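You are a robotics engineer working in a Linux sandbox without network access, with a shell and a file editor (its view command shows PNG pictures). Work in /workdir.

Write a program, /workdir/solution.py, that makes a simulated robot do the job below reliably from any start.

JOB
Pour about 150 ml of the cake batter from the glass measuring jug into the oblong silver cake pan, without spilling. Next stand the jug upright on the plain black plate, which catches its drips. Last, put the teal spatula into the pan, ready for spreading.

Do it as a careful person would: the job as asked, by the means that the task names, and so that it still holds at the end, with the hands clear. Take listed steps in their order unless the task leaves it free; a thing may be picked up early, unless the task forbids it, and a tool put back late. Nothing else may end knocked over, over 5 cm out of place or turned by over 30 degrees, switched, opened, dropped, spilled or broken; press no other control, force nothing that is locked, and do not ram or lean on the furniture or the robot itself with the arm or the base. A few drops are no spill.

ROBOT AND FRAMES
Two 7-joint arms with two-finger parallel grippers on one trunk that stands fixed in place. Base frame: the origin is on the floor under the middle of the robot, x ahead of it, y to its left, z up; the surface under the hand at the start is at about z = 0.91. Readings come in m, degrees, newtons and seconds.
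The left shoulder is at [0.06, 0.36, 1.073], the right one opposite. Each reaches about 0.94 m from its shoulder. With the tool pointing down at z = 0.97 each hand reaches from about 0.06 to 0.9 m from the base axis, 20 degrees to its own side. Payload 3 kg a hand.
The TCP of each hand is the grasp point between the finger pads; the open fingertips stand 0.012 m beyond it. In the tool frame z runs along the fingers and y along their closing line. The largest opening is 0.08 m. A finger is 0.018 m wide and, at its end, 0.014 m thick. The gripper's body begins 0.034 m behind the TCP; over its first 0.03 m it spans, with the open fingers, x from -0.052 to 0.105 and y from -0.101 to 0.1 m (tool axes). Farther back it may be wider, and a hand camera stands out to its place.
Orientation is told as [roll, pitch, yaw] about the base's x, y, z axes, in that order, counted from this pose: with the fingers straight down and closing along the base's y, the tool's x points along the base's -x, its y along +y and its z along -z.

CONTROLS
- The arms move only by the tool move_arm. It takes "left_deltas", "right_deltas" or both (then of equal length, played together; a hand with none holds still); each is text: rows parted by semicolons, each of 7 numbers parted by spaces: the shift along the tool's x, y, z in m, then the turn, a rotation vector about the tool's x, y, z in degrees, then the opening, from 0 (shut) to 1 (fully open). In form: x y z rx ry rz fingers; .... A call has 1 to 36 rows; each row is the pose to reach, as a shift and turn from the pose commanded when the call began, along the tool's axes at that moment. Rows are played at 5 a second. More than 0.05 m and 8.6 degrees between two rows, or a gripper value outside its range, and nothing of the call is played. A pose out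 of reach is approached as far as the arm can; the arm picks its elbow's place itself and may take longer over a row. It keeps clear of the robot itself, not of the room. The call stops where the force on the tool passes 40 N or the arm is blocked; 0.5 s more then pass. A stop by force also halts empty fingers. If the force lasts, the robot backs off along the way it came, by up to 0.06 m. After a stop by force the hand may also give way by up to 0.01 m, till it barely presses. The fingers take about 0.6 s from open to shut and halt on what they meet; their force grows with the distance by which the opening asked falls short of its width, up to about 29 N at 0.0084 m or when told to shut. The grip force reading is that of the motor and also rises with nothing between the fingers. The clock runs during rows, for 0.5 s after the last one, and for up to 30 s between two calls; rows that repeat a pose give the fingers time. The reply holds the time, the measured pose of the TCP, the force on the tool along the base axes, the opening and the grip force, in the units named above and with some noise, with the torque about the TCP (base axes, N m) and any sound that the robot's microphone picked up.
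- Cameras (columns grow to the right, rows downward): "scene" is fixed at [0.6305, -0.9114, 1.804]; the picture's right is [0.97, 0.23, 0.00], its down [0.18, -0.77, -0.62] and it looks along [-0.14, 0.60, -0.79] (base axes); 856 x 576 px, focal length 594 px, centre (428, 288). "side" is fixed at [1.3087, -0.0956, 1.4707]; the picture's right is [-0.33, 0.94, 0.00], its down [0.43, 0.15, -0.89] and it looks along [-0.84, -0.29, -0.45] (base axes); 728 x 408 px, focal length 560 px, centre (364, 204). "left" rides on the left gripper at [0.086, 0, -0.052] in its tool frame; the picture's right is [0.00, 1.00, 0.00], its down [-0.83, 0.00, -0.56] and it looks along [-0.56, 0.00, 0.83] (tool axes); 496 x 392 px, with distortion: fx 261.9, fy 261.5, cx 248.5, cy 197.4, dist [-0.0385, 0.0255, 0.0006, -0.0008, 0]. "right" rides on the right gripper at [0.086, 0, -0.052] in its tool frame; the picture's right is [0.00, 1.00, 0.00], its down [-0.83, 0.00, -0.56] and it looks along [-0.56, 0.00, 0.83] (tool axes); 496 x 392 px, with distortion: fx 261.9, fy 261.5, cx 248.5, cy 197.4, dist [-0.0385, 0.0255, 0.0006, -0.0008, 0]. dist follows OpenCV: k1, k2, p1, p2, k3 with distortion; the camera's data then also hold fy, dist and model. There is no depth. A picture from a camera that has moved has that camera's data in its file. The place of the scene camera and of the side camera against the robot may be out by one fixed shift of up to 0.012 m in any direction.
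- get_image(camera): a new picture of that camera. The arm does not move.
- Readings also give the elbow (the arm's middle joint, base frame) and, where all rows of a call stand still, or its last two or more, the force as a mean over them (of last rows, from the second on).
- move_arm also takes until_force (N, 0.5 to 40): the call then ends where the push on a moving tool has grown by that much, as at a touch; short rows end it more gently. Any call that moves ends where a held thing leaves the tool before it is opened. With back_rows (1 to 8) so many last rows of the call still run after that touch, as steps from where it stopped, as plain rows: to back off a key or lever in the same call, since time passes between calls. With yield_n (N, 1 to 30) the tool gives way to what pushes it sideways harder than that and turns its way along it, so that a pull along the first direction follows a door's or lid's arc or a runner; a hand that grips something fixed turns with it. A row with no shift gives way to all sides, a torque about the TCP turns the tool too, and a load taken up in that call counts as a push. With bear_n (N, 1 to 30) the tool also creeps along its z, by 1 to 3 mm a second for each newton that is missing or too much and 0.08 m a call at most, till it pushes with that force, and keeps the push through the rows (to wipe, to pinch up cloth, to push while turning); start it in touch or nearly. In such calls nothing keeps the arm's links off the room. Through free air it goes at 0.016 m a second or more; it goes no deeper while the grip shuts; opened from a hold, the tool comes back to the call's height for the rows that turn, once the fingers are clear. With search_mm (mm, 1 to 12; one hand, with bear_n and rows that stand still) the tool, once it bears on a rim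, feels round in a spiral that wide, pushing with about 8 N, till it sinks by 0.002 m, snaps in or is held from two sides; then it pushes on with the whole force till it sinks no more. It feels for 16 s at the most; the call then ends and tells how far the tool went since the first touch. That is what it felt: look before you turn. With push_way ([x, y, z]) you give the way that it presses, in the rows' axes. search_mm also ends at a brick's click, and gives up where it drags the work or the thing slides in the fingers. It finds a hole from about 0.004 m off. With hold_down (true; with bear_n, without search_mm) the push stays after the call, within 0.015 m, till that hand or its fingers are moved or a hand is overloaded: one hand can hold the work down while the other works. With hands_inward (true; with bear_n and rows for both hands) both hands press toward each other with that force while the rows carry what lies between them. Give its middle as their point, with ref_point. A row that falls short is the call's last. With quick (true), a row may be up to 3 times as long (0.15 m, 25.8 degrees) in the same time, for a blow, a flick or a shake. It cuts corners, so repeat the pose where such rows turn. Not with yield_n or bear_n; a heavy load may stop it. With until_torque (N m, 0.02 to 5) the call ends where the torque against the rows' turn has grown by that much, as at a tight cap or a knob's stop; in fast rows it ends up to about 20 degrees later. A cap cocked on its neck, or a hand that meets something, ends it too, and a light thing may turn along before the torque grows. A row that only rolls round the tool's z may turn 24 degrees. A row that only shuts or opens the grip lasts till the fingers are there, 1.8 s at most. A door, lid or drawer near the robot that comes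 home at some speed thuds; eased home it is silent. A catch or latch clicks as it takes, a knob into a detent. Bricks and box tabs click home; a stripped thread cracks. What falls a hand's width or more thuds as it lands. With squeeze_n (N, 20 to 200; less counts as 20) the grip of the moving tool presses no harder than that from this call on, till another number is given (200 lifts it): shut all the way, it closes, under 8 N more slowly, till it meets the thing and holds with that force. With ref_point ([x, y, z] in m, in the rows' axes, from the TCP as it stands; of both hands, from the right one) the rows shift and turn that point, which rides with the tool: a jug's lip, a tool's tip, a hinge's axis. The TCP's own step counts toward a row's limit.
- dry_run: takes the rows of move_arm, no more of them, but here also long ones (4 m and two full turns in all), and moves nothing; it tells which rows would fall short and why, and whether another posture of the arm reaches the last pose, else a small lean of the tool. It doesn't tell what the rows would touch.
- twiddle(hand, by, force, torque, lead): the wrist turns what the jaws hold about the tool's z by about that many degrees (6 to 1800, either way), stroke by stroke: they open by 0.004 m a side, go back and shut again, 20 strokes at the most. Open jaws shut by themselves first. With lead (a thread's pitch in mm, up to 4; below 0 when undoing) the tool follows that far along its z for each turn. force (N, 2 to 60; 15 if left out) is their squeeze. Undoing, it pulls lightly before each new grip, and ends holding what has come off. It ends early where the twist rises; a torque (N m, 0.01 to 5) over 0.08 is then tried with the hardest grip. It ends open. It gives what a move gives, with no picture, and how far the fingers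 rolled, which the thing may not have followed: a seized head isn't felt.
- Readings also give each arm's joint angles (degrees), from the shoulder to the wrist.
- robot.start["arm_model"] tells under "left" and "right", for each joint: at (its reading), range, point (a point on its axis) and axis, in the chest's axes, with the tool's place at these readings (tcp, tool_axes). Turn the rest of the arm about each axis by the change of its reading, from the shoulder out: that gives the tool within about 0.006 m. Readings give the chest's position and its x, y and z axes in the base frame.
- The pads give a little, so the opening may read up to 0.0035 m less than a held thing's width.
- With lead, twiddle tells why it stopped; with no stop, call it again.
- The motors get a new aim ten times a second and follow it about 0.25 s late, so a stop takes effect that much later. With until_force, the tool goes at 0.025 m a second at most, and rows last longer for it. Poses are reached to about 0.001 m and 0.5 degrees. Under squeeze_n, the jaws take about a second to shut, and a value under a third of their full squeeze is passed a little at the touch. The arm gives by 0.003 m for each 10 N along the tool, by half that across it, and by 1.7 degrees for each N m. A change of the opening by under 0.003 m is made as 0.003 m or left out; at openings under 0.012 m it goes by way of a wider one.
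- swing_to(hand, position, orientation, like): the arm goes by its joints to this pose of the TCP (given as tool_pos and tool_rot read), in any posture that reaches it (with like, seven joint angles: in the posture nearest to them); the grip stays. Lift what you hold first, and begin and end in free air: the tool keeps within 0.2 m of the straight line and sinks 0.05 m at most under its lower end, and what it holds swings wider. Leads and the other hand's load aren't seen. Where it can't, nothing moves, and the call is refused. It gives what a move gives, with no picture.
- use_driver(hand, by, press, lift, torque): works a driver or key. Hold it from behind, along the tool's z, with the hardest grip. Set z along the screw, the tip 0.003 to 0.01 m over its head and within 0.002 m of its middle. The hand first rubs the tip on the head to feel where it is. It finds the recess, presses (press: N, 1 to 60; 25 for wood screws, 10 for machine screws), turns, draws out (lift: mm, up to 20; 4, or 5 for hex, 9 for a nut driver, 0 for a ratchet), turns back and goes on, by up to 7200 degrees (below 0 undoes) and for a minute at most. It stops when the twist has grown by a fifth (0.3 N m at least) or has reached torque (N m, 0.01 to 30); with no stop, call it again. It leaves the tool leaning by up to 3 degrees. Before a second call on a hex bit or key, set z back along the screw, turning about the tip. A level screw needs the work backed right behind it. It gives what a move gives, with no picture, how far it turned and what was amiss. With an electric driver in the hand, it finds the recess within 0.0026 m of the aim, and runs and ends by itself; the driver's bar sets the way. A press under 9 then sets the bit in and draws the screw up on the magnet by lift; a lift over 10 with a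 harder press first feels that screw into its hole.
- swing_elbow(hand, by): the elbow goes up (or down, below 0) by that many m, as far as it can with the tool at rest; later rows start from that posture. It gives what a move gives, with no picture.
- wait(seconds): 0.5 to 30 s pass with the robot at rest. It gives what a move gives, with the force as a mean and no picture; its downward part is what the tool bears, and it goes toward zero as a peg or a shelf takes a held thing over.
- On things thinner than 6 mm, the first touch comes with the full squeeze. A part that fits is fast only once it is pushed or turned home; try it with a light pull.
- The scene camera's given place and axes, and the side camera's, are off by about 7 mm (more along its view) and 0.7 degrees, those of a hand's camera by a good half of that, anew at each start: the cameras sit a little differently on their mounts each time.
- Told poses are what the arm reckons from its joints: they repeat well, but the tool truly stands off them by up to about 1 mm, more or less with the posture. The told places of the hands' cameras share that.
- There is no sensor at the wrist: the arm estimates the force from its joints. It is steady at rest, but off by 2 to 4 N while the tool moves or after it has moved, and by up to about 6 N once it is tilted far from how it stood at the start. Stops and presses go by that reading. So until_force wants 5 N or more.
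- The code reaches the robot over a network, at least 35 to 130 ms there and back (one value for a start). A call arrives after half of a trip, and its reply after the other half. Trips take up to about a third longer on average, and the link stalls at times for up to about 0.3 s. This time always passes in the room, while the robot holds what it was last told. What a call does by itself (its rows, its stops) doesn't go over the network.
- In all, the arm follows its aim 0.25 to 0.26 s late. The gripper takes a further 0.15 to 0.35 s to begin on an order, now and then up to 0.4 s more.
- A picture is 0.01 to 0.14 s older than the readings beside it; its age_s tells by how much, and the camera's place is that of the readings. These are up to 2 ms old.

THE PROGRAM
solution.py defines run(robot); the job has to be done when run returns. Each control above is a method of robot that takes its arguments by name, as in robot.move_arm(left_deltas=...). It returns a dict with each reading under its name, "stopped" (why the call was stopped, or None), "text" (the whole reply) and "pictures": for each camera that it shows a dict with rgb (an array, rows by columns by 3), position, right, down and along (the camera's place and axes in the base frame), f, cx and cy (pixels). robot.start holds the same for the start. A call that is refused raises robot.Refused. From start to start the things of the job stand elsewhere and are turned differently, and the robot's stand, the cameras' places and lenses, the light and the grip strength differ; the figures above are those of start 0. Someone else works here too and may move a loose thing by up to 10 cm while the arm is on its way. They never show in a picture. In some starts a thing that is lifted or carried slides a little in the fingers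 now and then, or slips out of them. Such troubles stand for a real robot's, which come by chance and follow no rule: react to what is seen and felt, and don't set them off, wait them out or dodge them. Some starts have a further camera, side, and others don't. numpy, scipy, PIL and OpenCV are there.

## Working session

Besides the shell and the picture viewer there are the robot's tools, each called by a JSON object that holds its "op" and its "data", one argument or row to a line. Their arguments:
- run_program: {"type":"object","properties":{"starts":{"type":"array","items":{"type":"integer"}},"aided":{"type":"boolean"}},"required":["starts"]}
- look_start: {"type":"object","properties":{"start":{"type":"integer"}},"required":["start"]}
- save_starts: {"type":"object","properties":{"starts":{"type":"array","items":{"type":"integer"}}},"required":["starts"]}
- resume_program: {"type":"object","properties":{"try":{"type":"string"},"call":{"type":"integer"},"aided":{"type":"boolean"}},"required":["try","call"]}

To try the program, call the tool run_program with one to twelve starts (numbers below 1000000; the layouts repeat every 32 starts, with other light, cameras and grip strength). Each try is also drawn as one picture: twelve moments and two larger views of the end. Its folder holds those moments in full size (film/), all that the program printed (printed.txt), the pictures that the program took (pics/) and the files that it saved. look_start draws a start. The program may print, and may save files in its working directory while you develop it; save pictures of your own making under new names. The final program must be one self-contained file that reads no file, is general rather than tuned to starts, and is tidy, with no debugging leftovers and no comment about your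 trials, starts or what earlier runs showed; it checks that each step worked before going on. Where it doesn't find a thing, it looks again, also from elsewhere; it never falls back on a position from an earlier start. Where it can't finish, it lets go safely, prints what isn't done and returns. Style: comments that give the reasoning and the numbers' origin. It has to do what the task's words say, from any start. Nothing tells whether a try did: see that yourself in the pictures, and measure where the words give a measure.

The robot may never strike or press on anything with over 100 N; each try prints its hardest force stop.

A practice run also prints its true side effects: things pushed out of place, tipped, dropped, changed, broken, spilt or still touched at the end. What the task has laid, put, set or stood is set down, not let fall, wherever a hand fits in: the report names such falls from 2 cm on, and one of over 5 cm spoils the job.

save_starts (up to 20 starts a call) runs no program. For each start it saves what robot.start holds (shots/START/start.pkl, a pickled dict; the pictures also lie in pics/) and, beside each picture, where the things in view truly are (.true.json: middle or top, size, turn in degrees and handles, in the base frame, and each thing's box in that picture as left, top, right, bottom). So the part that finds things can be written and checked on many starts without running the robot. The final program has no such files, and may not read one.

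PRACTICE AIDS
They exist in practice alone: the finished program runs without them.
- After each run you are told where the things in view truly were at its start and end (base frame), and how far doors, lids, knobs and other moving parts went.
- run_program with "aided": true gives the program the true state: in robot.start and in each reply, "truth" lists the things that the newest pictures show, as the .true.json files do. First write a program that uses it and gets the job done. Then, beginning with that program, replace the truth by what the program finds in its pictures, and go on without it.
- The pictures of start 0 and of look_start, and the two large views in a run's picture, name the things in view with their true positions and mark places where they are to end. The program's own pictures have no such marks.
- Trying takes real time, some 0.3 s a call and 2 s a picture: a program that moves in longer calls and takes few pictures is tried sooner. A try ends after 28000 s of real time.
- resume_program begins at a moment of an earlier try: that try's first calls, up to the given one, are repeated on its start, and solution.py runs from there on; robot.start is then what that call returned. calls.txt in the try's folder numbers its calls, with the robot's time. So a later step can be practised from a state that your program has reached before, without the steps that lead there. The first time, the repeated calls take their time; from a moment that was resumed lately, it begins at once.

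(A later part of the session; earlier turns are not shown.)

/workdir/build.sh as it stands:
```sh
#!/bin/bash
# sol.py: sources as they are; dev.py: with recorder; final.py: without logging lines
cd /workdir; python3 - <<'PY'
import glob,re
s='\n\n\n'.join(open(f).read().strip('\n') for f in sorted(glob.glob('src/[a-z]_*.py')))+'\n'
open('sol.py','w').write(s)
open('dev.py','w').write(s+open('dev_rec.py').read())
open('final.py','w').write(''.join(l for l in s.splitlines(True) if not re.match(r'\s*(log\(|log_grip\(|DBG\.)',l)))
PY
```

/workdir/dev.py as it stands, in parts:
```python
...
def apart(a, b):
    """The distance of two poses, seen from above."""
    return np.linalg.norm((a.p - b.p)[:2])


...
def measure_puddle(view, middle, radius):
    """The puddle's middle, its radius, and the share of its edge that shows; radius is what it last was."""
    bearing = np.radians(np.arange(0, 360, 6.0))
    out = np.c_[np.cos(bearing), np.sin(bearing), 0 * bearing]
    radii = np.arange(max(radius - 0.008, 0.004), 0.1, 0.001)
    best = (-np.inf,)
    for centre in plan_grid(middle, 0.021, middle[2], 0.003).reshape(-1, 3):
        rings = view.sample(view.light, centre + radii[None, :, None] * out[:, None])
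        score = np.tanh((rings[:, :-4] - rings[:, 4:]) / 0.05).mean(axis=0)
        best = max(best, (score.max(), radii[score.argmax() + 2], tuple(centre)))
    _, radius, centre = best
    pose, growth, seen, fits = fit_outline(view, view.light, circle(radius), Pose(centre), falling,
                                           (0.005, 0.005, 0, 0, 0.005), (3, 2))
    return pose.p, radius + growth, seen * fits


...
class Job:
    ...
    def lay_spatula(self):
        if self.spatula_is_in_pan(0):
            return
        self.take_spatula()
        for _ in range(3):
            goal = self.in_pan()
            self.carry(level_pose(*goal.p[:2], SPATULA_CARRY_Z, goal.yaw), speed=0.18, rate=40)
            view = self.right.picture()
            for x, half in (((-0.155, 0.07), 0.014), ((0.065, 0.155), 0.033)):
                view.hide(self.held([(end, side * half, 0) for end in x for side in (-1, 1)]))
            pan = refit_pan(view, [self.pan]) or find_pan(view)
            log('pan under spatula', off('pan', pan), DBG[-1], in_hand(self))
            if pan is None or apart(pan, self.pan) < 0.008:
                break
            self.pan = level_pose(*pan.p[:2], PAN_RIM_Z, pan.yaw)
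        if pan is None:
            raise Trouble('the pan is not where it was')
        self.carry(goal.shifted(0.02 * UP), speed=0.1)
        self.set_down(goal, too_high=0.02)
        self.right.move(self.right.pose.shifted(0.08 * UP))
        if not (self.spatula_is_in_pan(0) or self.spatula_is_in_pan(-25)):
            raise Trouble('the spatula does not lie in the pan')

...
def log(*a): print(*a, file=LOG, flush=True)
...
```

```bash
cd /workdir; for s in 5 18; do echo == $s; cut -c1-220 runs/022_start$s/log.txt; done
```

```text
== 5
pan [err 2.0 -2.4 yaw 0.0] plate [err -0.6 -5.8 yaw 0.0]
jug [err 0.2 -2.4 yaw -0.6] match 0.55 V 235 misfit 0.21 [ 2.9  3.9 -5.8  6.8  0.1  2.2]
pre-grasp 34.0 -2 [err -0.9 -1.7 yaw -0.7] match 0.53
closed on jug 0.0036 [ 0.5867 -0.3254  0.9876]
pinch [-5.616e-01 -2.000e-04  6.660e-01] match 0.49
  hold t 36.4 match 0.53 slide 0.5 bearing 34.3 twist 0.1 true-in-hand [-1. -2.  1.] tilt 1 w 0.0036
  hold t 39.2 match 0.51 slide 0.6 bearing 34.4 twist 0.0 true-in-hand [-2. -2.  1.] tilt 1 w 0.0036
  hold t 42.8 match 0.53 slide 0.4 bearing 34.6 twist -0.1 true-in-hand [-2. -3.  1.] tilt 1 w 0.0036
left [0.4008 0.0602 1.1767] [err 1.2 -4.3 yaw -0.5] (np.float64(0.9583333333333334), np.float64(0.7217391304347827))
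  puddle t 45.9 tilt 35.0 V 292.2 share 0.24 [-54.  11.] true-in-hand [-2. -4.  1.] tilt 36 w 0.0036
  puddle t 50.8 tilt 45.0 V 277.1 share 0.24 [-57.  12.] true-in-hand [-1. -3.  1.] tilt 46 w 0.0036
  puddle t 51.8 tilt 47.0 V 282.5 share 0.23 [-56.  11.] true-in-hand [-1. -3.  0.] tilt 48 w 0.0036
  puddle t 52.9 tilt 49.0 V 277.7 share 0.30 [-33.   8.] true-in-hand [-1. -3. -0.] tilt 50 w 0.0036
  puddle t 53.8 tilt 51.0 V 282.7 share 0.24 [-56.  11.] true-in-hand [-1. -2.  1.] tilt 51 w 0.0036
  puddle t 54.6 tilt 53.0 V 279.9 share 0.32 [-33.   8.] true-in-hand [-1. -3.  0.] tilt 54 w 0.0036
  puddle t 55.8 tilt 55.0 V 0.9 share 0.93 [-54.   4.] true-in-hand [-1. -3.  1.] tilt 55 w 0.0036
  puddle t 56.7 tilt 57.0 V 3.4 share 1.00 [-54.   2.] true-in-hand [-2. -2.  1.] tilt 57 w 0.0036
  puddle t 57.5 tilt 59.0 V 13.7 share 1.00 [-51.   1.] true-in-hand [-1. -3.  0.] tilt 60 w 0.0036
  puddle t 58.5 tilt 60.0 V 31.0 share 0.97 [-52.   1.] true-in-hand [-2. -3.  0.] tilt 61 w 0.0036
  puddle t 59.4 tilt 58.8 V 38.6 share 0.95 [-51.   2.] true-in-hand [-2. -3.  0.] tilt 60 w 0.0036
  puddle t 60.3 tilt 58.3 V 44.2 share 0.97 [-51.   2.] true-in-hand [-1. -3. -0.] tilt 58 w 0.0036
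  puddle t 61.1 tilt 59.5 V 48.9 share 0.99 [-51.   2.] true-in-hand [-1. -3.  1.] tilt 60 w 0.0036
  puddle t 62.0 tilt 61.0 V 52.3 share 0.96 [-51.   2.] true-in-hand [-1. -2.  0.] tilt 62 w 0.0036
  puddle t 62.8 tilt 63.0 V 57.5 share 0.82 [-51.   2.] true-in-hand [-1. -2.  1.] tilt 64 w 0.0036
  puddle t 63.8 tilt 64.9 V 68.7 share 0.86 [-51.   1.] true-in-hand [-2. -3.  0.] tilt 66 w 0.0036
  puddle t 64.7 tilt 65.5 V 78.9 share 0.86 [-51.   1.] true-in-hand [-2. -3. -0.] tilt 66 w 0.0036
  puddle t 65.6 tilt 65.6 V 87.4 share 0.88 [-51.   1.] true-in-hand [-1. -3.  0.] tilt 66 w 0.0036
  puddle t 66.5 tilt 65.9 V 92.8 share 0.88 [-51.   1.] true-in-hand [-2. -3.  0.] tilt 67 w 0.0036
  puddle t 67.4 tilt 66.9 V 98.4 share 0.89 [-51.   1.] true-in-hand [-2. -3.  1.] tilt 67 w 0.0036
  puddle t 68.2 tilt 68.5 V 104.1 share 0.89 [-52.   1.] true-in-hand [-1. -3.  1.] tilt 69 w 0.0036
  puddle t 69.1 tilt 69.7 V 109.8 share 0.90 [-51.   1.] true-in-hand [-1. -3.  1.] tilt 70 w 0.0036
  puddle t 70.1 tilt 70.5 V 117.4 share 0.91 [-51.   1.] true-in-hand [-1. -2.  1.] tilt 71 w 0.0036
  puddle t 70.9 tilt 70.7 V 123.8 share 0.92 [-51.   2.] true-in-hand [-1. -2. -0.] tilt 71 w 0.0036
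  puddle t 71.8 tilt 70.4 V 129.3 share 0.93 [-51.   1.] true-in-hand [-1. -3.  0.] tilt 71 w 0.0036
  puddle t 72.6 tilt 69.9 V 134.7 share 0.93 [-51.   2.] true-in-hand [-1. -2.  0.] tilt 71 w 0.0036
  puddle t 73.5 tilt 69.3 V 138.3 share 0.93 [-52.   1.] true-in-hand [-1. -3.  0.] tilt 69 w 0.0036
  puddle t 74.3 tilt 68.9 V 142.3 share 0.94 [-52.   1.] true-in-hand [-2. -3. -0.] tilt 69 w 0.0036
  puddle t 75.2 tilt 68.7 V 145.7 share 0.94 [-52.   1.] true-in-hand [-2. -3. -0.] tilt 69 w 0.0036
  puddle t 77.0 tilt 35.0 V 150.0 share 0.95 [-52.   1.] true-in-hand [-2. -3.  1.] tilt 36 w 0.0036
  hold t 83.4 match 0.49 slide 0.3 bearing 34.4 twist -0.2 true-in-hand [-1. -2.  0.] tilt 1 w 0.0036
  hold t 88.4 match 0.45 slide 0.6 bearing 34.1 twist -0.2 true-in-hand [-2. -1.  1.] tilt 1 w 0.0036
  plate [err 2.9 -2.3 yaw 0.0] ['0.67 0.53 0.71']
short 0 0
  hold t 91.0 match 0.49 slide 0.6 bearing 34.1 twist -0.3 true-in-hand [-2. -1.  1.] tilt 1 w 0.0036
  plate [err 2.1 -0.7 yaw 0.0] ['0.73 0.52 0.74']
  touch -0.1 [-1.5, 0.8, -2.7]
set down jug [0.2 0.4 0.2] 0.2 [-1.0, 0.6, -3.9]
standing jug [err 1.3 -2.3 yaw -0.9] match 0.73
  plate [err 1.2 -1.6 yaw 0.0] ['0.51 1.00 0.74']
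pan [err 1.2 -0.5 yaw -0.2] right camera V 149.0
in pan? [err 2.1 5.1 yaw -1.0]
spatula [err -0.9 -0.9 yaw -1.0] [err 0.1 -0.9 yaw -1.0] [0.53 0.98]
  pre-grasp [0.025 0.    0.007] [err 0.1 -1.9 yaw -1.0] [0.59 0.96]
  touch 0.6 [-1.0, 0.4, 2.7]
closed on spatula 0.0137 [ 0.4178 -0.32    0.9237]
pan under spatula [err -6.5 -2.4 yaw -0.6] (np.float64(0.43333333333333335), np.float64(0.9795918367346939)) true-in-hand [ 1. -1. -1.] tilt 1 w 0.0137
  touch 1.5 [-0.1, 1.0, 1.7]
set down spatula [-0.2  0.5  2. ] 0.1 [-0.2, 0.8, 0.9]
pan [err 0.9 -0.5 yaw -0.2] right camera V 190.8
in pan? [err 0.2 -1.6 yaw 0.0]
== 18
pan [err 0.8 0.3 yaw 0.7] plate [err 2.4 -1.0 yaw 0.0]
jug [err 0.2 -0.7 yaw -1.0] match 0.66 V 236 misfit 0.14 [-2.6 -1.4 -7.1 -0.8  9.3 11.1]
pre-grasp -34.0 10 [err -0.4 -0.7 yaw -1.2] match 0.59
closed on jug 0.0037 [ 0.5799 -0.4145  0.988 ]
pinch [ 9.328e-01  6.000e-04 -6.139e-01] match 0.69
  hold t 37.5 match 0.67 slide 1.7 bearing -34.1 twist 0.4 true-in-hand [-3. -0.  1.] tilt 2 w 0.0039
  hold t 40.1 match 0.68 slide 2.2 bearing -34.3 twist 0.3 true-in-hand [-3.  0.  2.] tilt 2 w 0.0039
  hold t 44.8 match 0.66 slide 2.7 bearing -34.2 twist 0.4 true-in-hand [-3.  0.  2.] tilt 2 w 0.0039
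left [ 0.4235 -0.0401  1.1832] [err 7.4 -0.6 yaw -0.4] (np.float64(0.9), np.float64(0.8557692307692307))
  puddle t 47.9 tilt 35.0 V 232.1 share 0.17 [-71.  10.] true-in-hand [-3.  0.  3.] tilt 35 w 0.0037
  puddle t 52.5 tilt 45.0 V 243.2 share 0.23 [-63.  10.] true-in-hand [-2. -0.  2.] tilt 45 w 0.0037
  puddle t 53.9 tilt 47.0 V 216.9 share 0.13 [-68.   5.] true-in-hand [-3. -0.  3.] tilt 48 w 0.0037
  puddle t 54.9 tilt 49.0 V 252.4 share 0.21 [-63.   8.] true-in-hand [-3. -0.  3.] tilt 50 w 0.0037
  puddle t 55.9 tilt 51.0 V 249.3 share 0.16 [-70.   9.] true-in-hand [-3. -0.  2.] tilt 51 w 0.0037
  puddle t 56.8 tilt 53.0 V 233.7 share 0.18 [-65.  10.] true-in-hand [-3. -0.  2.] tilt 53 w 0.0037
  puddle t 58.0 tilt 55.0 V 0.7 share 0.89 [-60.  10.] true-in-hand [-3. -0.  2.] tilt 55 w 0.0037
  puddle t 58.9 tilt 57.0 V 7.2 share 0.90 [-57.   5.] true-in-hand [-2.  0.  2.] tilt 58 w 0.0037
  puddle t 59.9 tilt 59.0 V 20.0 share 1.00 [-52.   5.] true-in-hand [-3. -1.  2.] tilt 59 w 0.0037
  puddle t 60.9 tilt 59.2 V 32.5 share 1.00 [-52.   6.] true-in-hand [-2. -0.  2.] tilt 60 w 0.0037
  puddle t 61.8 tilt 58.8 V 42.6 share 1.00 [-52.   6.] true-in-hand [-3.  0.  3.] tilt 59 w 0.0037
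  puddle t 62.8 tilt 58.7 V 49.1 share 1.00 [-52.   5.] true-in-hand [-3. -0.  2.] tilt 59 w 0.0037
  puddle t 63.7 tilt 59.5 V 54.3 share 1.00 [-52.   5.] true-in-hand [-3.  0.  2.] tilt 60 w 0.0037
  puddle t 64.7 tilt 61.0 V 58.5 share 1.00 [-52.   5.] true-in-hand [-3.  0.  2.] tilt 62 w 0.0037
  puddle t 65.6 tilt 62.9 V 64.8 share 1.00 [-53.   5.] true-in-hand [-3. -0.  2.] tilt 63 w 0.0037
  puddle t 66.6 tilt 64.7 V 73.3 share 0.99 [-53.   4.] true-in-hand [-3.  0.  3.] tilt 65 w 0.0037
  puddle t 67.5 tilt 65.7 V 82.7 share 1.00 [-53.   4.] true-in-hand [-2.  0.  2.] tilt 66 w 0.0037
  puddle t 68.5 tilt 66.3 V 92.1 share 1.00 [-53.   3.] true-in-hand [-2. -1.  2.] tilt 67 w 0.0037
  puddle t 69.4 tilt 66.7 V 100.1 share 1.00 [-53.   3.] true-in-hand [-3. -0.  2.] tilt 67 w 0.0037
  puddle t 70.3 tilt 67.4 V 107.0 share 1.00 [-53.   3.] true-in-hand [-2.  0.  2.] tilt 68 w 0.0037
  puddle t 71.3 tilt 67.9 V 112.9 share 1.00 [-53.   3.] true-in-hand [-2. -0.  2.] tilt 68 w 0.0037
  puddle t 72.2 tilt 68.5 V 118.4 share 0.98 [-53.   3.] true-in-hand [-3.  0.  2.] tilt 69 w 0.0037
  puddle t 73.2 tilt 69.0 V 123.1 share 1.00 [-53.   3.] true-in-hand [-2.  0.  3.] tilt 69 w 0.0037
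  puddle t 74.1 tilt 69.4 V 127.4 share 1.00 [-53.   3.] true-in-hand [-3. -0.  2.] tilt 69 w 0.0037
  puddle t 75.1 tilt 69.7 V 132.2 share 0.99 [-54.   2.] true-in-hand [-2.  0.  2.] tilt 70 w 0.0037
  puddle t 76.0 tilt 69.7 V 136.4 share 0.99 [-54.   2.] true-in-hand [-2. -0.  3.] tilt 70 w 0.0037
  puddle t 76.9 tilt 69.5 V 140.4 share 0.97 [-54.   2.] true-in-hand [-2. -0.  2.] tilt 70 w 0.0037
  puddle t 77.9 tilt 69.3 V 144.4 share 0.96 [-54.   2.] true-in-hand [-3. -1.  3.] tilt 70 w 0.0037
  puddle t 78.8 tilt 69.2 V 147.8 share 1.00 [-54.   2.] true-in-hand [-3. -0.  2.] tilt 70 w 0.0037
  puddle t 80.8 tilt 35.0 V 152.8 share 0.98 [-54.   2.] true-in-hand [-3. -0.  2.] tilt 36 w 0.0037
  hold t 87.4 match 0.66 slide 0.9 bearing -34.0 twist 0.6 true-in-hand [-2. -1.  1.] tilt 1 w 0.0037
  hold t 91.6 match 0.76 slide 1.0 bearing -34.0 twist 0.5 true-in-hand [-2. -1. -0.] tilt 1 w 0.0037
  hold t 94.8 match 0.77 slide 1.1 bearing -34.0 twist 0.5 true-in-hand [-2. -1. -0.] tilt 0 w 0.0037
  plate [err 1.0 -0.5 yaw 0.0] ['0.74 0.55 0.85']
short 0 0
  hold t 97.4 match 0.76 slide 1.1 bearing -34.0 twist 0.5 true-in-hand [-3. -1.  0.] tilt 1 w 0.0037
  plate [err 1.8 -9.5 yaw 0.0] ['0.61 0.56 0.57']
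  touch -0.6 [-0.7, 0.1, -3.4]
set down jug [-0.  -0.   0.1] 0.1 [-0.6, 0.5, -3.0]
standing jug [err 0.1 0.9 yaw -0.3] match 0.76
  plate [err 1.1 0.6 yaw 0.0] ['0.58 1.00 0.78']
pan [err 0.0 1.5 yaw 0.3] right camera V 151.6
in pan? [err 4.1 3.2 yaw 0.0]
spatula [err -0.9 1.2 yaw 0.0] [err 0.1 1.3 yaw -1.0] [0.54 0.98]
  pre-grasp [0.005 0.    0.007] [err 0.1 0.3 yaw -1.0] [0.58 0.98]
  touch 0.3 [-0.4, 0.3, 1.0]
closed on spatula 0.0138 [ 0.3649 -0.3005  0.9231]
  touch -0.0 [0.3, 0.8, -0.2]
set down spatula [0.5 0.2 1. ] 0.4 [-0.1, 0.5, -0.4]
spatula [err -1.9 1.3 yaw 0.0] [err -0.9 1.3 yaw 0.0] [0.52 0.99]
  pre-grasp [0.025 0.    0.007] [err 0.1 -0.7 yaw 0.0] [0.58 0.99]
  touch 0.2 [0.6, -0.6, 0.0]
closed on spatula 0.0143 [ 0.3642 -0.3161  0.9233]
pan under spatula [err 0.4 1.2 yaw 0.1] (np.float64(0.425), np.float64(0.9423076923076923)) true-in-hand [-1. -0.  0.] tilt 1 w 0.0143
  touch 1.2 [-0.4, 0.3, 0.5]
set down spatula [ 0.8 -0.4  1.6] 0.4 [0.5, 0.1, -0.6]
pan [err 0.1 1.8 yaw 0.2] right camera V 188.2
in pan? [err -0.8 1.4 yaw 0.0]
```

```bash
cd /workdir; ls -l --time-style=full-iso runs/01[89]*/film.png runs/02*/film.png | awk '{print $7,$9}' | sort | cut -c1-8,19-; ls -l --time-style=full-iso runs/022_start18/pics | awk '{print $7,$9}' | grep png | sed -n '1p;10p;20p;30p;40p;50p;$p'; uptime
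```

```text
00:00:00 runs/018_start11/film.png
00:00:00 runs/018_start4/film.png
00:00:00 runs/018_start8/film.png
00:00:00 runs/018_start9/film.png
00:00:00 runs/019_start0/film.png
00:00:00 runs/019_start1/film.png
00:00:00 runs/019_start10/film.png
00:00:00 runs/019_start12/film.png
00:00:00 runs/019_start13/film.png
00:00:00 runs/019_start2/film.png
00:00:00 runs/019_start3/film.png
00:00:00 runs/019_start5/film.png
00:00:00 runs/019_start6/film.png
00:00:00 runs/019_start7/film.png
00:00:00 runs/020_start0/film.png
00:00:00 runs/020_start11/film.png
00:00:00 runs/021_start18/film.png
00:00:00 runs/021_start5/film.png
00:00:00 runs/022_start18/film.png
00:00:00 runs/022_start5/film.png
00:00:00.000000000 000_left.png
00:00:00.000000000 024_right.png
00:00:00.000000000 055_left.png
00:00:00.000000000 077_left.png
00:00:00.000000000 099_left.png
00:00:00.000000000 124_right.png
00:00:00.000000000 198_right.png
 13:47:49 up  6:39,  0 users,  load average: 0.20, 0.06, 0.07
```

View /workdir/runs/022_start18/film.png

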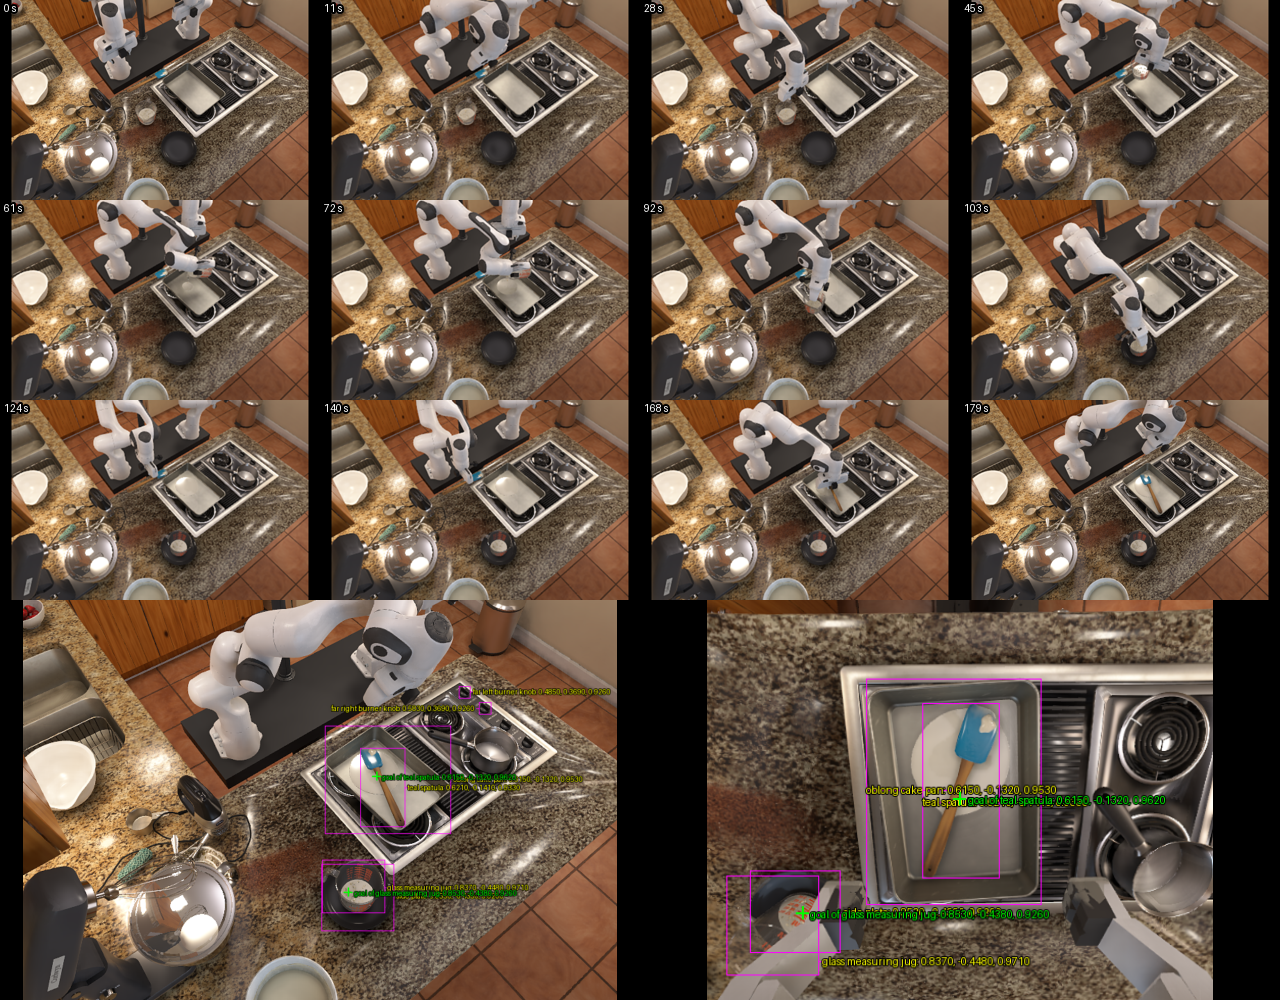

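```bash
cd /workdir; python3 - <<'EOF'
s=open('src/d_things.py').read()
s=s.replace("max(radius - 0.008, 0.004), 0.1, 0.001)","max(radius - 0.008, 0.004), min(np.hypot(radius, 0.075), 0.1), 0.001)")
open('src/d_things.py','w').write(s)
s=open('src/f_job.py').read()
s=s.replace("apart(pan, self.pan) < 0.008","apart(pan, self.pan) < 0.015")
open('src/f_job.py','w').write(s)
EOF
cat > show.sh <<'EOF'
#!/bin/bash
# short digest of logs
for d in runs/$1*; do echo "== $d"; grep -v "^  puddle\|^  hold" $d/log.txt | sed 's/np.float64//g; s/\([0-9]\.[0-9][0-9][0-9][0-9]\)[0-9]*/\1/g' | cut -c1-${2:-170}; grep "^  puddle" $d/log.txt | tail -1; grep "^  hold" $d/log.txt | awk '{printf "%s/%s ", $5, $7} END {print ""}'; done
EOF
chmod +x show.sh; ./build.sh; cp dev.py solution.py
```

```text
(no output)
```

{"op": "run_program", "data": {
  "starts": [46,47,48,49,51,34],
  "aided": true
}}

```text
start 46: the program ran to its end; ended at 149 s after 155 calls; force stops 0; side effects: none; picture: runs/023_start46/film.png
truly, at the start (base frame, m): glass measuring jug middle [0.603, -0.417, 0.965], turned -7.0 degrees; oblong cake pan middle [0.665, -0.132, 0.953], turned 93.0 degrees; side plate middle [0.885, -0.451, 0.92], turned -135.0 degrees; teal spatula middle [0.417, -0.394, 0.915], turned 89.0 degrees; beater eject button middle [0.424, -0.645, 1.064], slid to -0.0 (shut 0.0, open 0.004); hand mixer speed slider middle [0.455, -0.642, 1.065], slid to 0.0 (shut 0.0, open 0.012); hand mixer middle [0.42, -0.654, 0.985], turned 95.0 degrees; measuring spoon middle [0.516, -0.728, 0.929], turned -65.0 degrees; ornate teaspoon middle [0.505, -0.791, 0.931], turned -25.0 degrees
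truly, at the end (base frame, m): glass measuring jug middle [0.869, -0.459, 0.971], turned 27.0 degrees; oblong cake pan middle [0.665, -0.132, 0.953], turned 93.0 degrees; side plate middle [0.885, -0.451, 0.92], turned -135.0 degrees; teal spatula middle [0.67, -0.141, 0.933], turned 160.0 degrees
truly, parts that move: beater eject button slides from 0 (shut) to 4 (open) mm: -0 at the start, -0 to -0 on the way, -0 at the end; hand mixer speed slider slides from 0 (shut) to 12 (open) mm: 0 at the start, 0 to 0 on the way, 0 at the end; far left burner knob turns from 0 (shut) to 200 (open) degrees: 0 at the start, 0 to 0 on the way, 0 at the end; top peninsula drawer slides from 0 (shut) to 475 (open) mm: 0 at the start, 0 to 0 on the way, 0 at the end; second peninsula drawer slides from 0 (shut) to 475 (open) mm: 0 at the start, 0 to 0 on the way, 0 at the end; stand mixer whisk turns from 0 (shut) to 360 (open) degrees: 0 at the start, 0 to 0 on the way, 0 at the end
Poured 150 ml.
All done.

start 47: the program ran to its end; ended at 160 s after 154 calls; force stops 0; side effects: none; picture: runs/023_start47/film.png
truly, at the start (base frame, m): glass measuring jug middle [0.581, -0.42, 0.965], turned 56.0 degrees; oblong cake pan middle [0.665, -0.132, 0.953], turned 93.0 degrees; side plate middle [0.838, -0.456, 0.92], turned 30.0 degrees; teal spatula middle [0.42, -0.404, 0.915], turned -87.0 degrees; hand mixer speed slider middle [0.455, -0.642, 1.065], slid to 0.0 (shut 0.0, open 0.012); beater eject button middle [0.424, -0.645, 1.064], slid to -0.0 (shut 0.0, open 0.004); hand mixer middle [0.42, -0.654, 0.985], turned 95.0 degrees; measuring spoon middle [0.516, -0.728, 0.929], turned -65.0 degrees; stand mixer whisk middle [0.74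, -0.847, 1.314], turned to 0.0 degrees (shut 0.0, open 360.0)
truly, at the end (base frame, m): glass measuring jug middle [0.821, -0.464, 0.971], turned 27.0 degrees; oblong cake pan middle [0.665, -0.132, 0.953], turned 93.0 degrees; side plate middle [0.838, -0.456, 0.92], turned 30.0 degrees; teal spatula middle [0.668, -0.121, 0.933], turned -154.0 degrees
truly, parts that move: hand mixer speed slider slides from 0 (shut) to 12 (open) mm: 0 at the start, 0 to 0 on the way, 0 at the end; beater eject button slides from 0 (shut) to 4 (open) mm: -0 at the start, -0 to -0 on the way, -0 at the end; stand mixer whisk turns from 0 (shut) to 360 (open) degrees: 0 at the start, 0 to 0 on the way, 0 at the end; far left burner knob turns from 0 (shut) to 200 (open) degrees: 0 at the start, 0 to 0 on the way, 0 at the end; oven temperature dial turns from 0 (shut) to 260 (open) degrees: 0 at the start, 0 to 0 on the way, 0 at the end; top peninsula drawer slides from 0 (shut) to 475 (open) mm: 0 at the start, 0 to 0 on the way, 0 at the end; second peninsula drawer slides from 0 (shut) to 475 (open) mm: 0 at the start, 0 to 0 on the way, 0 at the end
Poured 153 ml.
All done.

start 48: the program ran to its end; ended at 153 s after 159 calls; force stops 0; side effects: none; picture: runs/023_start48/film.png
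truly, at the start (base frame, m): glass measuring jug middle [0.624, -0.506, 0.965], turned -94.0 degrees; oblong cake pan middle [0.715, -0.182, 0.953], turned 93.0 degrees; side plate middle [0.874, -0.508, 0.92], turned 118.0 degrees; teal spatula middle [0.467, -0.444, 0.915], turned 89.0 degrees; beater eject button middle [0.474, -0.695, 1.064], slid to -0.0 (shut 0.0, open 0.004); hand mixer speed slider middle [0.505, -0.692, 1.065], slid to 0.0 (shut 0.0, open 0.012); hand mixer middle [0.47, -0.704, 0.985], turned 95.0 degrees; measuring spoon middle [0.566, -0.778, 0.929], turned -65.0 degrees
truly, at the end (base frame, m): glass measuring jug middle [0.857, -0.514, 0.971], turned 24.0 degrees; oblong cake pan middle [0.715, -0.182, 0.953], turned 93.0 degrees; side plate middle [0.874, -0.508, 0.92], turned 118.0 degrees; teal spatula middle [0.719, -0.191, 0.933], turned 161.0 degrees; far left burner knob middle [0.585, 0.319, 0.926], turned to 0.0 degrees (shut 0.0, open 200.0)
truly, parts that move: beater eject button slides from 0 (shut) to 4 (open) mm: -0 at the start, -0 to -0 on the way, -0 at the end; hand mixer speed slider slides from 0 (shut) to 12 (open) mm: 0 at the start, 0 to 0 on the way, 0 at the end; far left burner knob turns from 0 (shut) to 200 (open) degrees: 0 at the start, 0 to 0 on the way, 0 at the end; top peninsula drawer slides from 0 (shut) to 475 (open) mm: 0 at the start, 0 to 0 on the way, 0 at the end; second peninsula drawer slides from 0 (shut) to 475 (open) mm: 0 at the start, 0 to 0 on the way, 0 at the end; oven temperature dial turns from 0 (shut) to 260 (open) degrees: 0 at the start, 0 to 0 on the way, 0 at the end; stand mixer whisk turns from 0 (shut) to 360 (open) degrees: 0 at the start, 0 to 0 on the way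, 0 at the end
Poured 149 ml.
All done.

start 49: the program ran to its end; ended at 390 s after 332 calls; force stops 0; side effects: none; picture: runs/023_start49/film.png
truly, at the start (base frame, m): glass measuring jug middle [0.567, -0.409, 0.965], turned 71.0 degrees; oblong cake pan middle [0.665, -0.132, 0.953], turned 93.0 degrees; side plate middle [0.883, -0.422, 0.92], turned 174.0 degrees; teal spatula middle [0.424, -0.365, 0.915], turned 91.0 degrees; hand mixer speed slider middle [0.455, -0.642, 1.065], slid to 0.0 (shut 0.0, open 0.012); beater eject button middle [0.424, -0.645, 1.064], slid to -0.0 (shut 0.0, open 0.004); hand mixer middle [0.42, -0.654, 0.985], turned 95.0 degrees
truly, at the end (base frame, m): glass measuring jug middle [0.868, -0.432, 0.971], turned 30.0 degrees; oblong cake pan middle [0.665, -0.132, 0.953], turned 93.0 degrees; side plate middle [0.883, -0.422, 0.92], turned 174.0 degrees; teal spatula middle [0.669, -0.145, 0.933], turned 158.0 degrees; far left burner knob middle [0.535, 0.369, 0.926], turned to 0.0 degrees (shut 0.0, open 200.0)
truly, parts that move: hand mixer speed slider slides from 0 (shut) to 12 (open) mm: 0 at the start, 0 to 0 on the way, 0 at the end; beater eject button slides from 0 (shut) to 4 (open) mm: -0 at the start, -0 to -0 on the way, -0 at the end; far left burner knob turns from 0 (shut) to 200 (open) degrees: 0 at the start, 0 to 0 on the way, 0 at the end; top peninsula drawer slides from 0 (shut) to 475 (open) mm: 0 at the start, 0 to 0 on the way, 0 at the end; far right burner knob turns from 0 (shut) to 200 (open) degrees: 0 at the start, 0 to 0 on the way, 0 at the end; near right burner knob turns from 0 (shut) to 200 (open) degrees: 0 at the start, 0 to 0 on the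 way, 0 at the end; second peninsula drawer slides from 0 (shut) to 475 (open) mm: 0 at the start, 0 to 0 on the way, 0 at the end
Poured 150 ml.
Trouble: something is under the jug.
Trouble: something is under the spatula.
Trouble: the spatula was moved.
Trouble: the spatula has slipped out of the fingers.
All done.

start 51: the program ran to its end; ended at 163 s after 163 calls; force stops 0; side effects: none; picture: runs/023_start51/film.png
truly, at the start (base frame, m): glass measuring jug middle [0.608, -0.376, 0.965], turned 9.0 degrees; oblong cake pan middle [0.665, -0.132, 0.953], turned 93.0 degrees; side plate middle [0.875, -0.48, 0.92], turned -116.0 degrees; teal spatula middle [0.417, -0.394, 0.915], turned 89.0 degrees; hand mixer speed slider middle [0.455, -0.642, 1.065], slid to 0.0 (shut 0.0, open 0.012); beater eject button middle [0.424, -0.645, 1.064], slid to -0.0 (shut 0.0, open 0.004); hand mixer middle [0.42, -0.654, 0.985], turned 95.0 degrees; measuring spoon middle [0.516, -0.728, 0.929], turned -65.0 degrees; ornate teaspoon middle [0.505, -0.791, 0.931], turned -25.0 degrees; large measuring cup middle [0.624, -0.753, 0.942], turned 61.0 degrees; stand mixer whisk middle [0.74, -0.847, 1.314], turned to 0.0 degrees (shut 0.0, open 360.0); leaf-patterned plate middle [0.586, -0.772, 0.922], turned 100.0 degrees; clear bowl cover middle [0.74, -0.841, 1.142], turned 90.0 degrees
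truly, at the end (base frame, m): glass measuring jug middle [0.858, -0.486, 0.971], turned 26.0 degrees; oblong cake pan middle [0.665, -0.132, 0.953], turned 93.0 degrees; side plate middle [0.875, -0.48, 0.92], turned -116.0 degrees; teal spatula middle [0.67, -0.141, 0.933], turned 160.0 degrees; far left burner knob middle [0.535, 0.369, 0.926], turned to 0.0 degrees (shut 0.0, open 200.0)
truly, parts that move: hand mixer speed slider slides from 0 (shut) to 12 (open) mm: 0 at the start, 0 to 0 on the way, 0 at the end; beater eject button slides from 0 (shut) to 4 (open) mm: -0 at the start, -0 to -0 on the way, -0 at the end; stand mixer whisk turns from 0 (shut) to 360 (open) degrees: 0 at the start, 0 to 0 on the way, 0 at the end; far left burner knob turns from 0 (shut) to 200 (open) degrees: 0 at the start, 0 to 0 on the way, 0 at the end; top peninsula drawer slides from 0 (shut) to 475 (open) mm: 0 at the start, 0 to 0 on the way, 0 at the end; second peninsula drawer slides from 0 (shut) to 475 (open) mm: 0 at the start, 0 to 0 on the way, 0 at the end; near right burner knob turns from 0 (shut) to 200 (open) degrees: 0 at the start, 0 to 0 on the way, 0 at the end
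Poured 151 ml.
All done.

start 34: the program ran to its end; ended at 84 s after 111 calls; force stops 0; side effects: none; picture: runs/023_start34/film.png
truly, at the start (base frame, m): glass measuring jug middle [0.719, -0.412, 0.965], turned 105.0 degrees; oblong cake pan middle [0.715, -0.082, 0.953], turned 93.0 degrees; side plate middle [0.953, -0.427, 0.92], turned -107.0 degrees; teal spatula middle [0.465, -0.331, 0.915], turned -90.0 degrees; beater eject button middle [0.474, -0.595, 1.064], slid to -0.0 (shut 0.0, open 0.004); hand mixer speed slider middle [0.505, -0.592, 1.065], slid to 0.0 (shut 0.0, open 0.012); hand mixer middle [0.47, -0.604, 0.985], turned 95.0 degrees; measuring spoon middle [0.566, -0.678, 0.929], turned -65.0 degrees; ornate teaspoon middle [0.555, -0.741, 0.931], turned -25.0 degrees; steel beater middle [0.555, -0.728, 0.942], turned 11.0 degrees; large measuring cup middle [0.674, -0.703, 0.942], turned 61.0 degrees; small measuring cup middle [0.388, -0.746, 0.931], turned 68.0 degrees; leaf-patterned plate middle [0.636, -0.722, 0.922], turned 100.0 degrees; hand mixer cord middle [0.523, -0.783, 0.929]
truly, at the end (base frame, m): glass measuring jug middle [0.719, -0.412, 0.965], turned 105.0 degrees; oblong cake pan middle [0.715, -0.082, 0.953], turned 93.0 degrees; side plate middle [0.953, -0.427, 0.92], turned -107.0 degrees; teal spatula middle [0.465, -0.331, 0.915], turned -90.0 degrees
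truly, parts that move: beater eject button slides from 0 (shut) to 4 (open) mm: -0 at the start, -0 to -0 on the way, -0 at the end; hand mixer speed slider slides from 0 (shut) to 12 (open) mm: 0 at the start, 0 to 0 on the way, 0 at the end; stand mixer whisk turns from 0 (shut) to 360 (open) degrees: 0 at the start, 0 to 0 on the way, 0 at the end
Trouble: the plate is nowhere to be seen.
Trouble: the plate is nowhere to be seen.
Trouble: the plate is nowhere to be seen.
Trouble: the plate is nowhere to be seen.
Not done: pouring the batter; standing the jug on the plate; putting the spatula into the pan.
```

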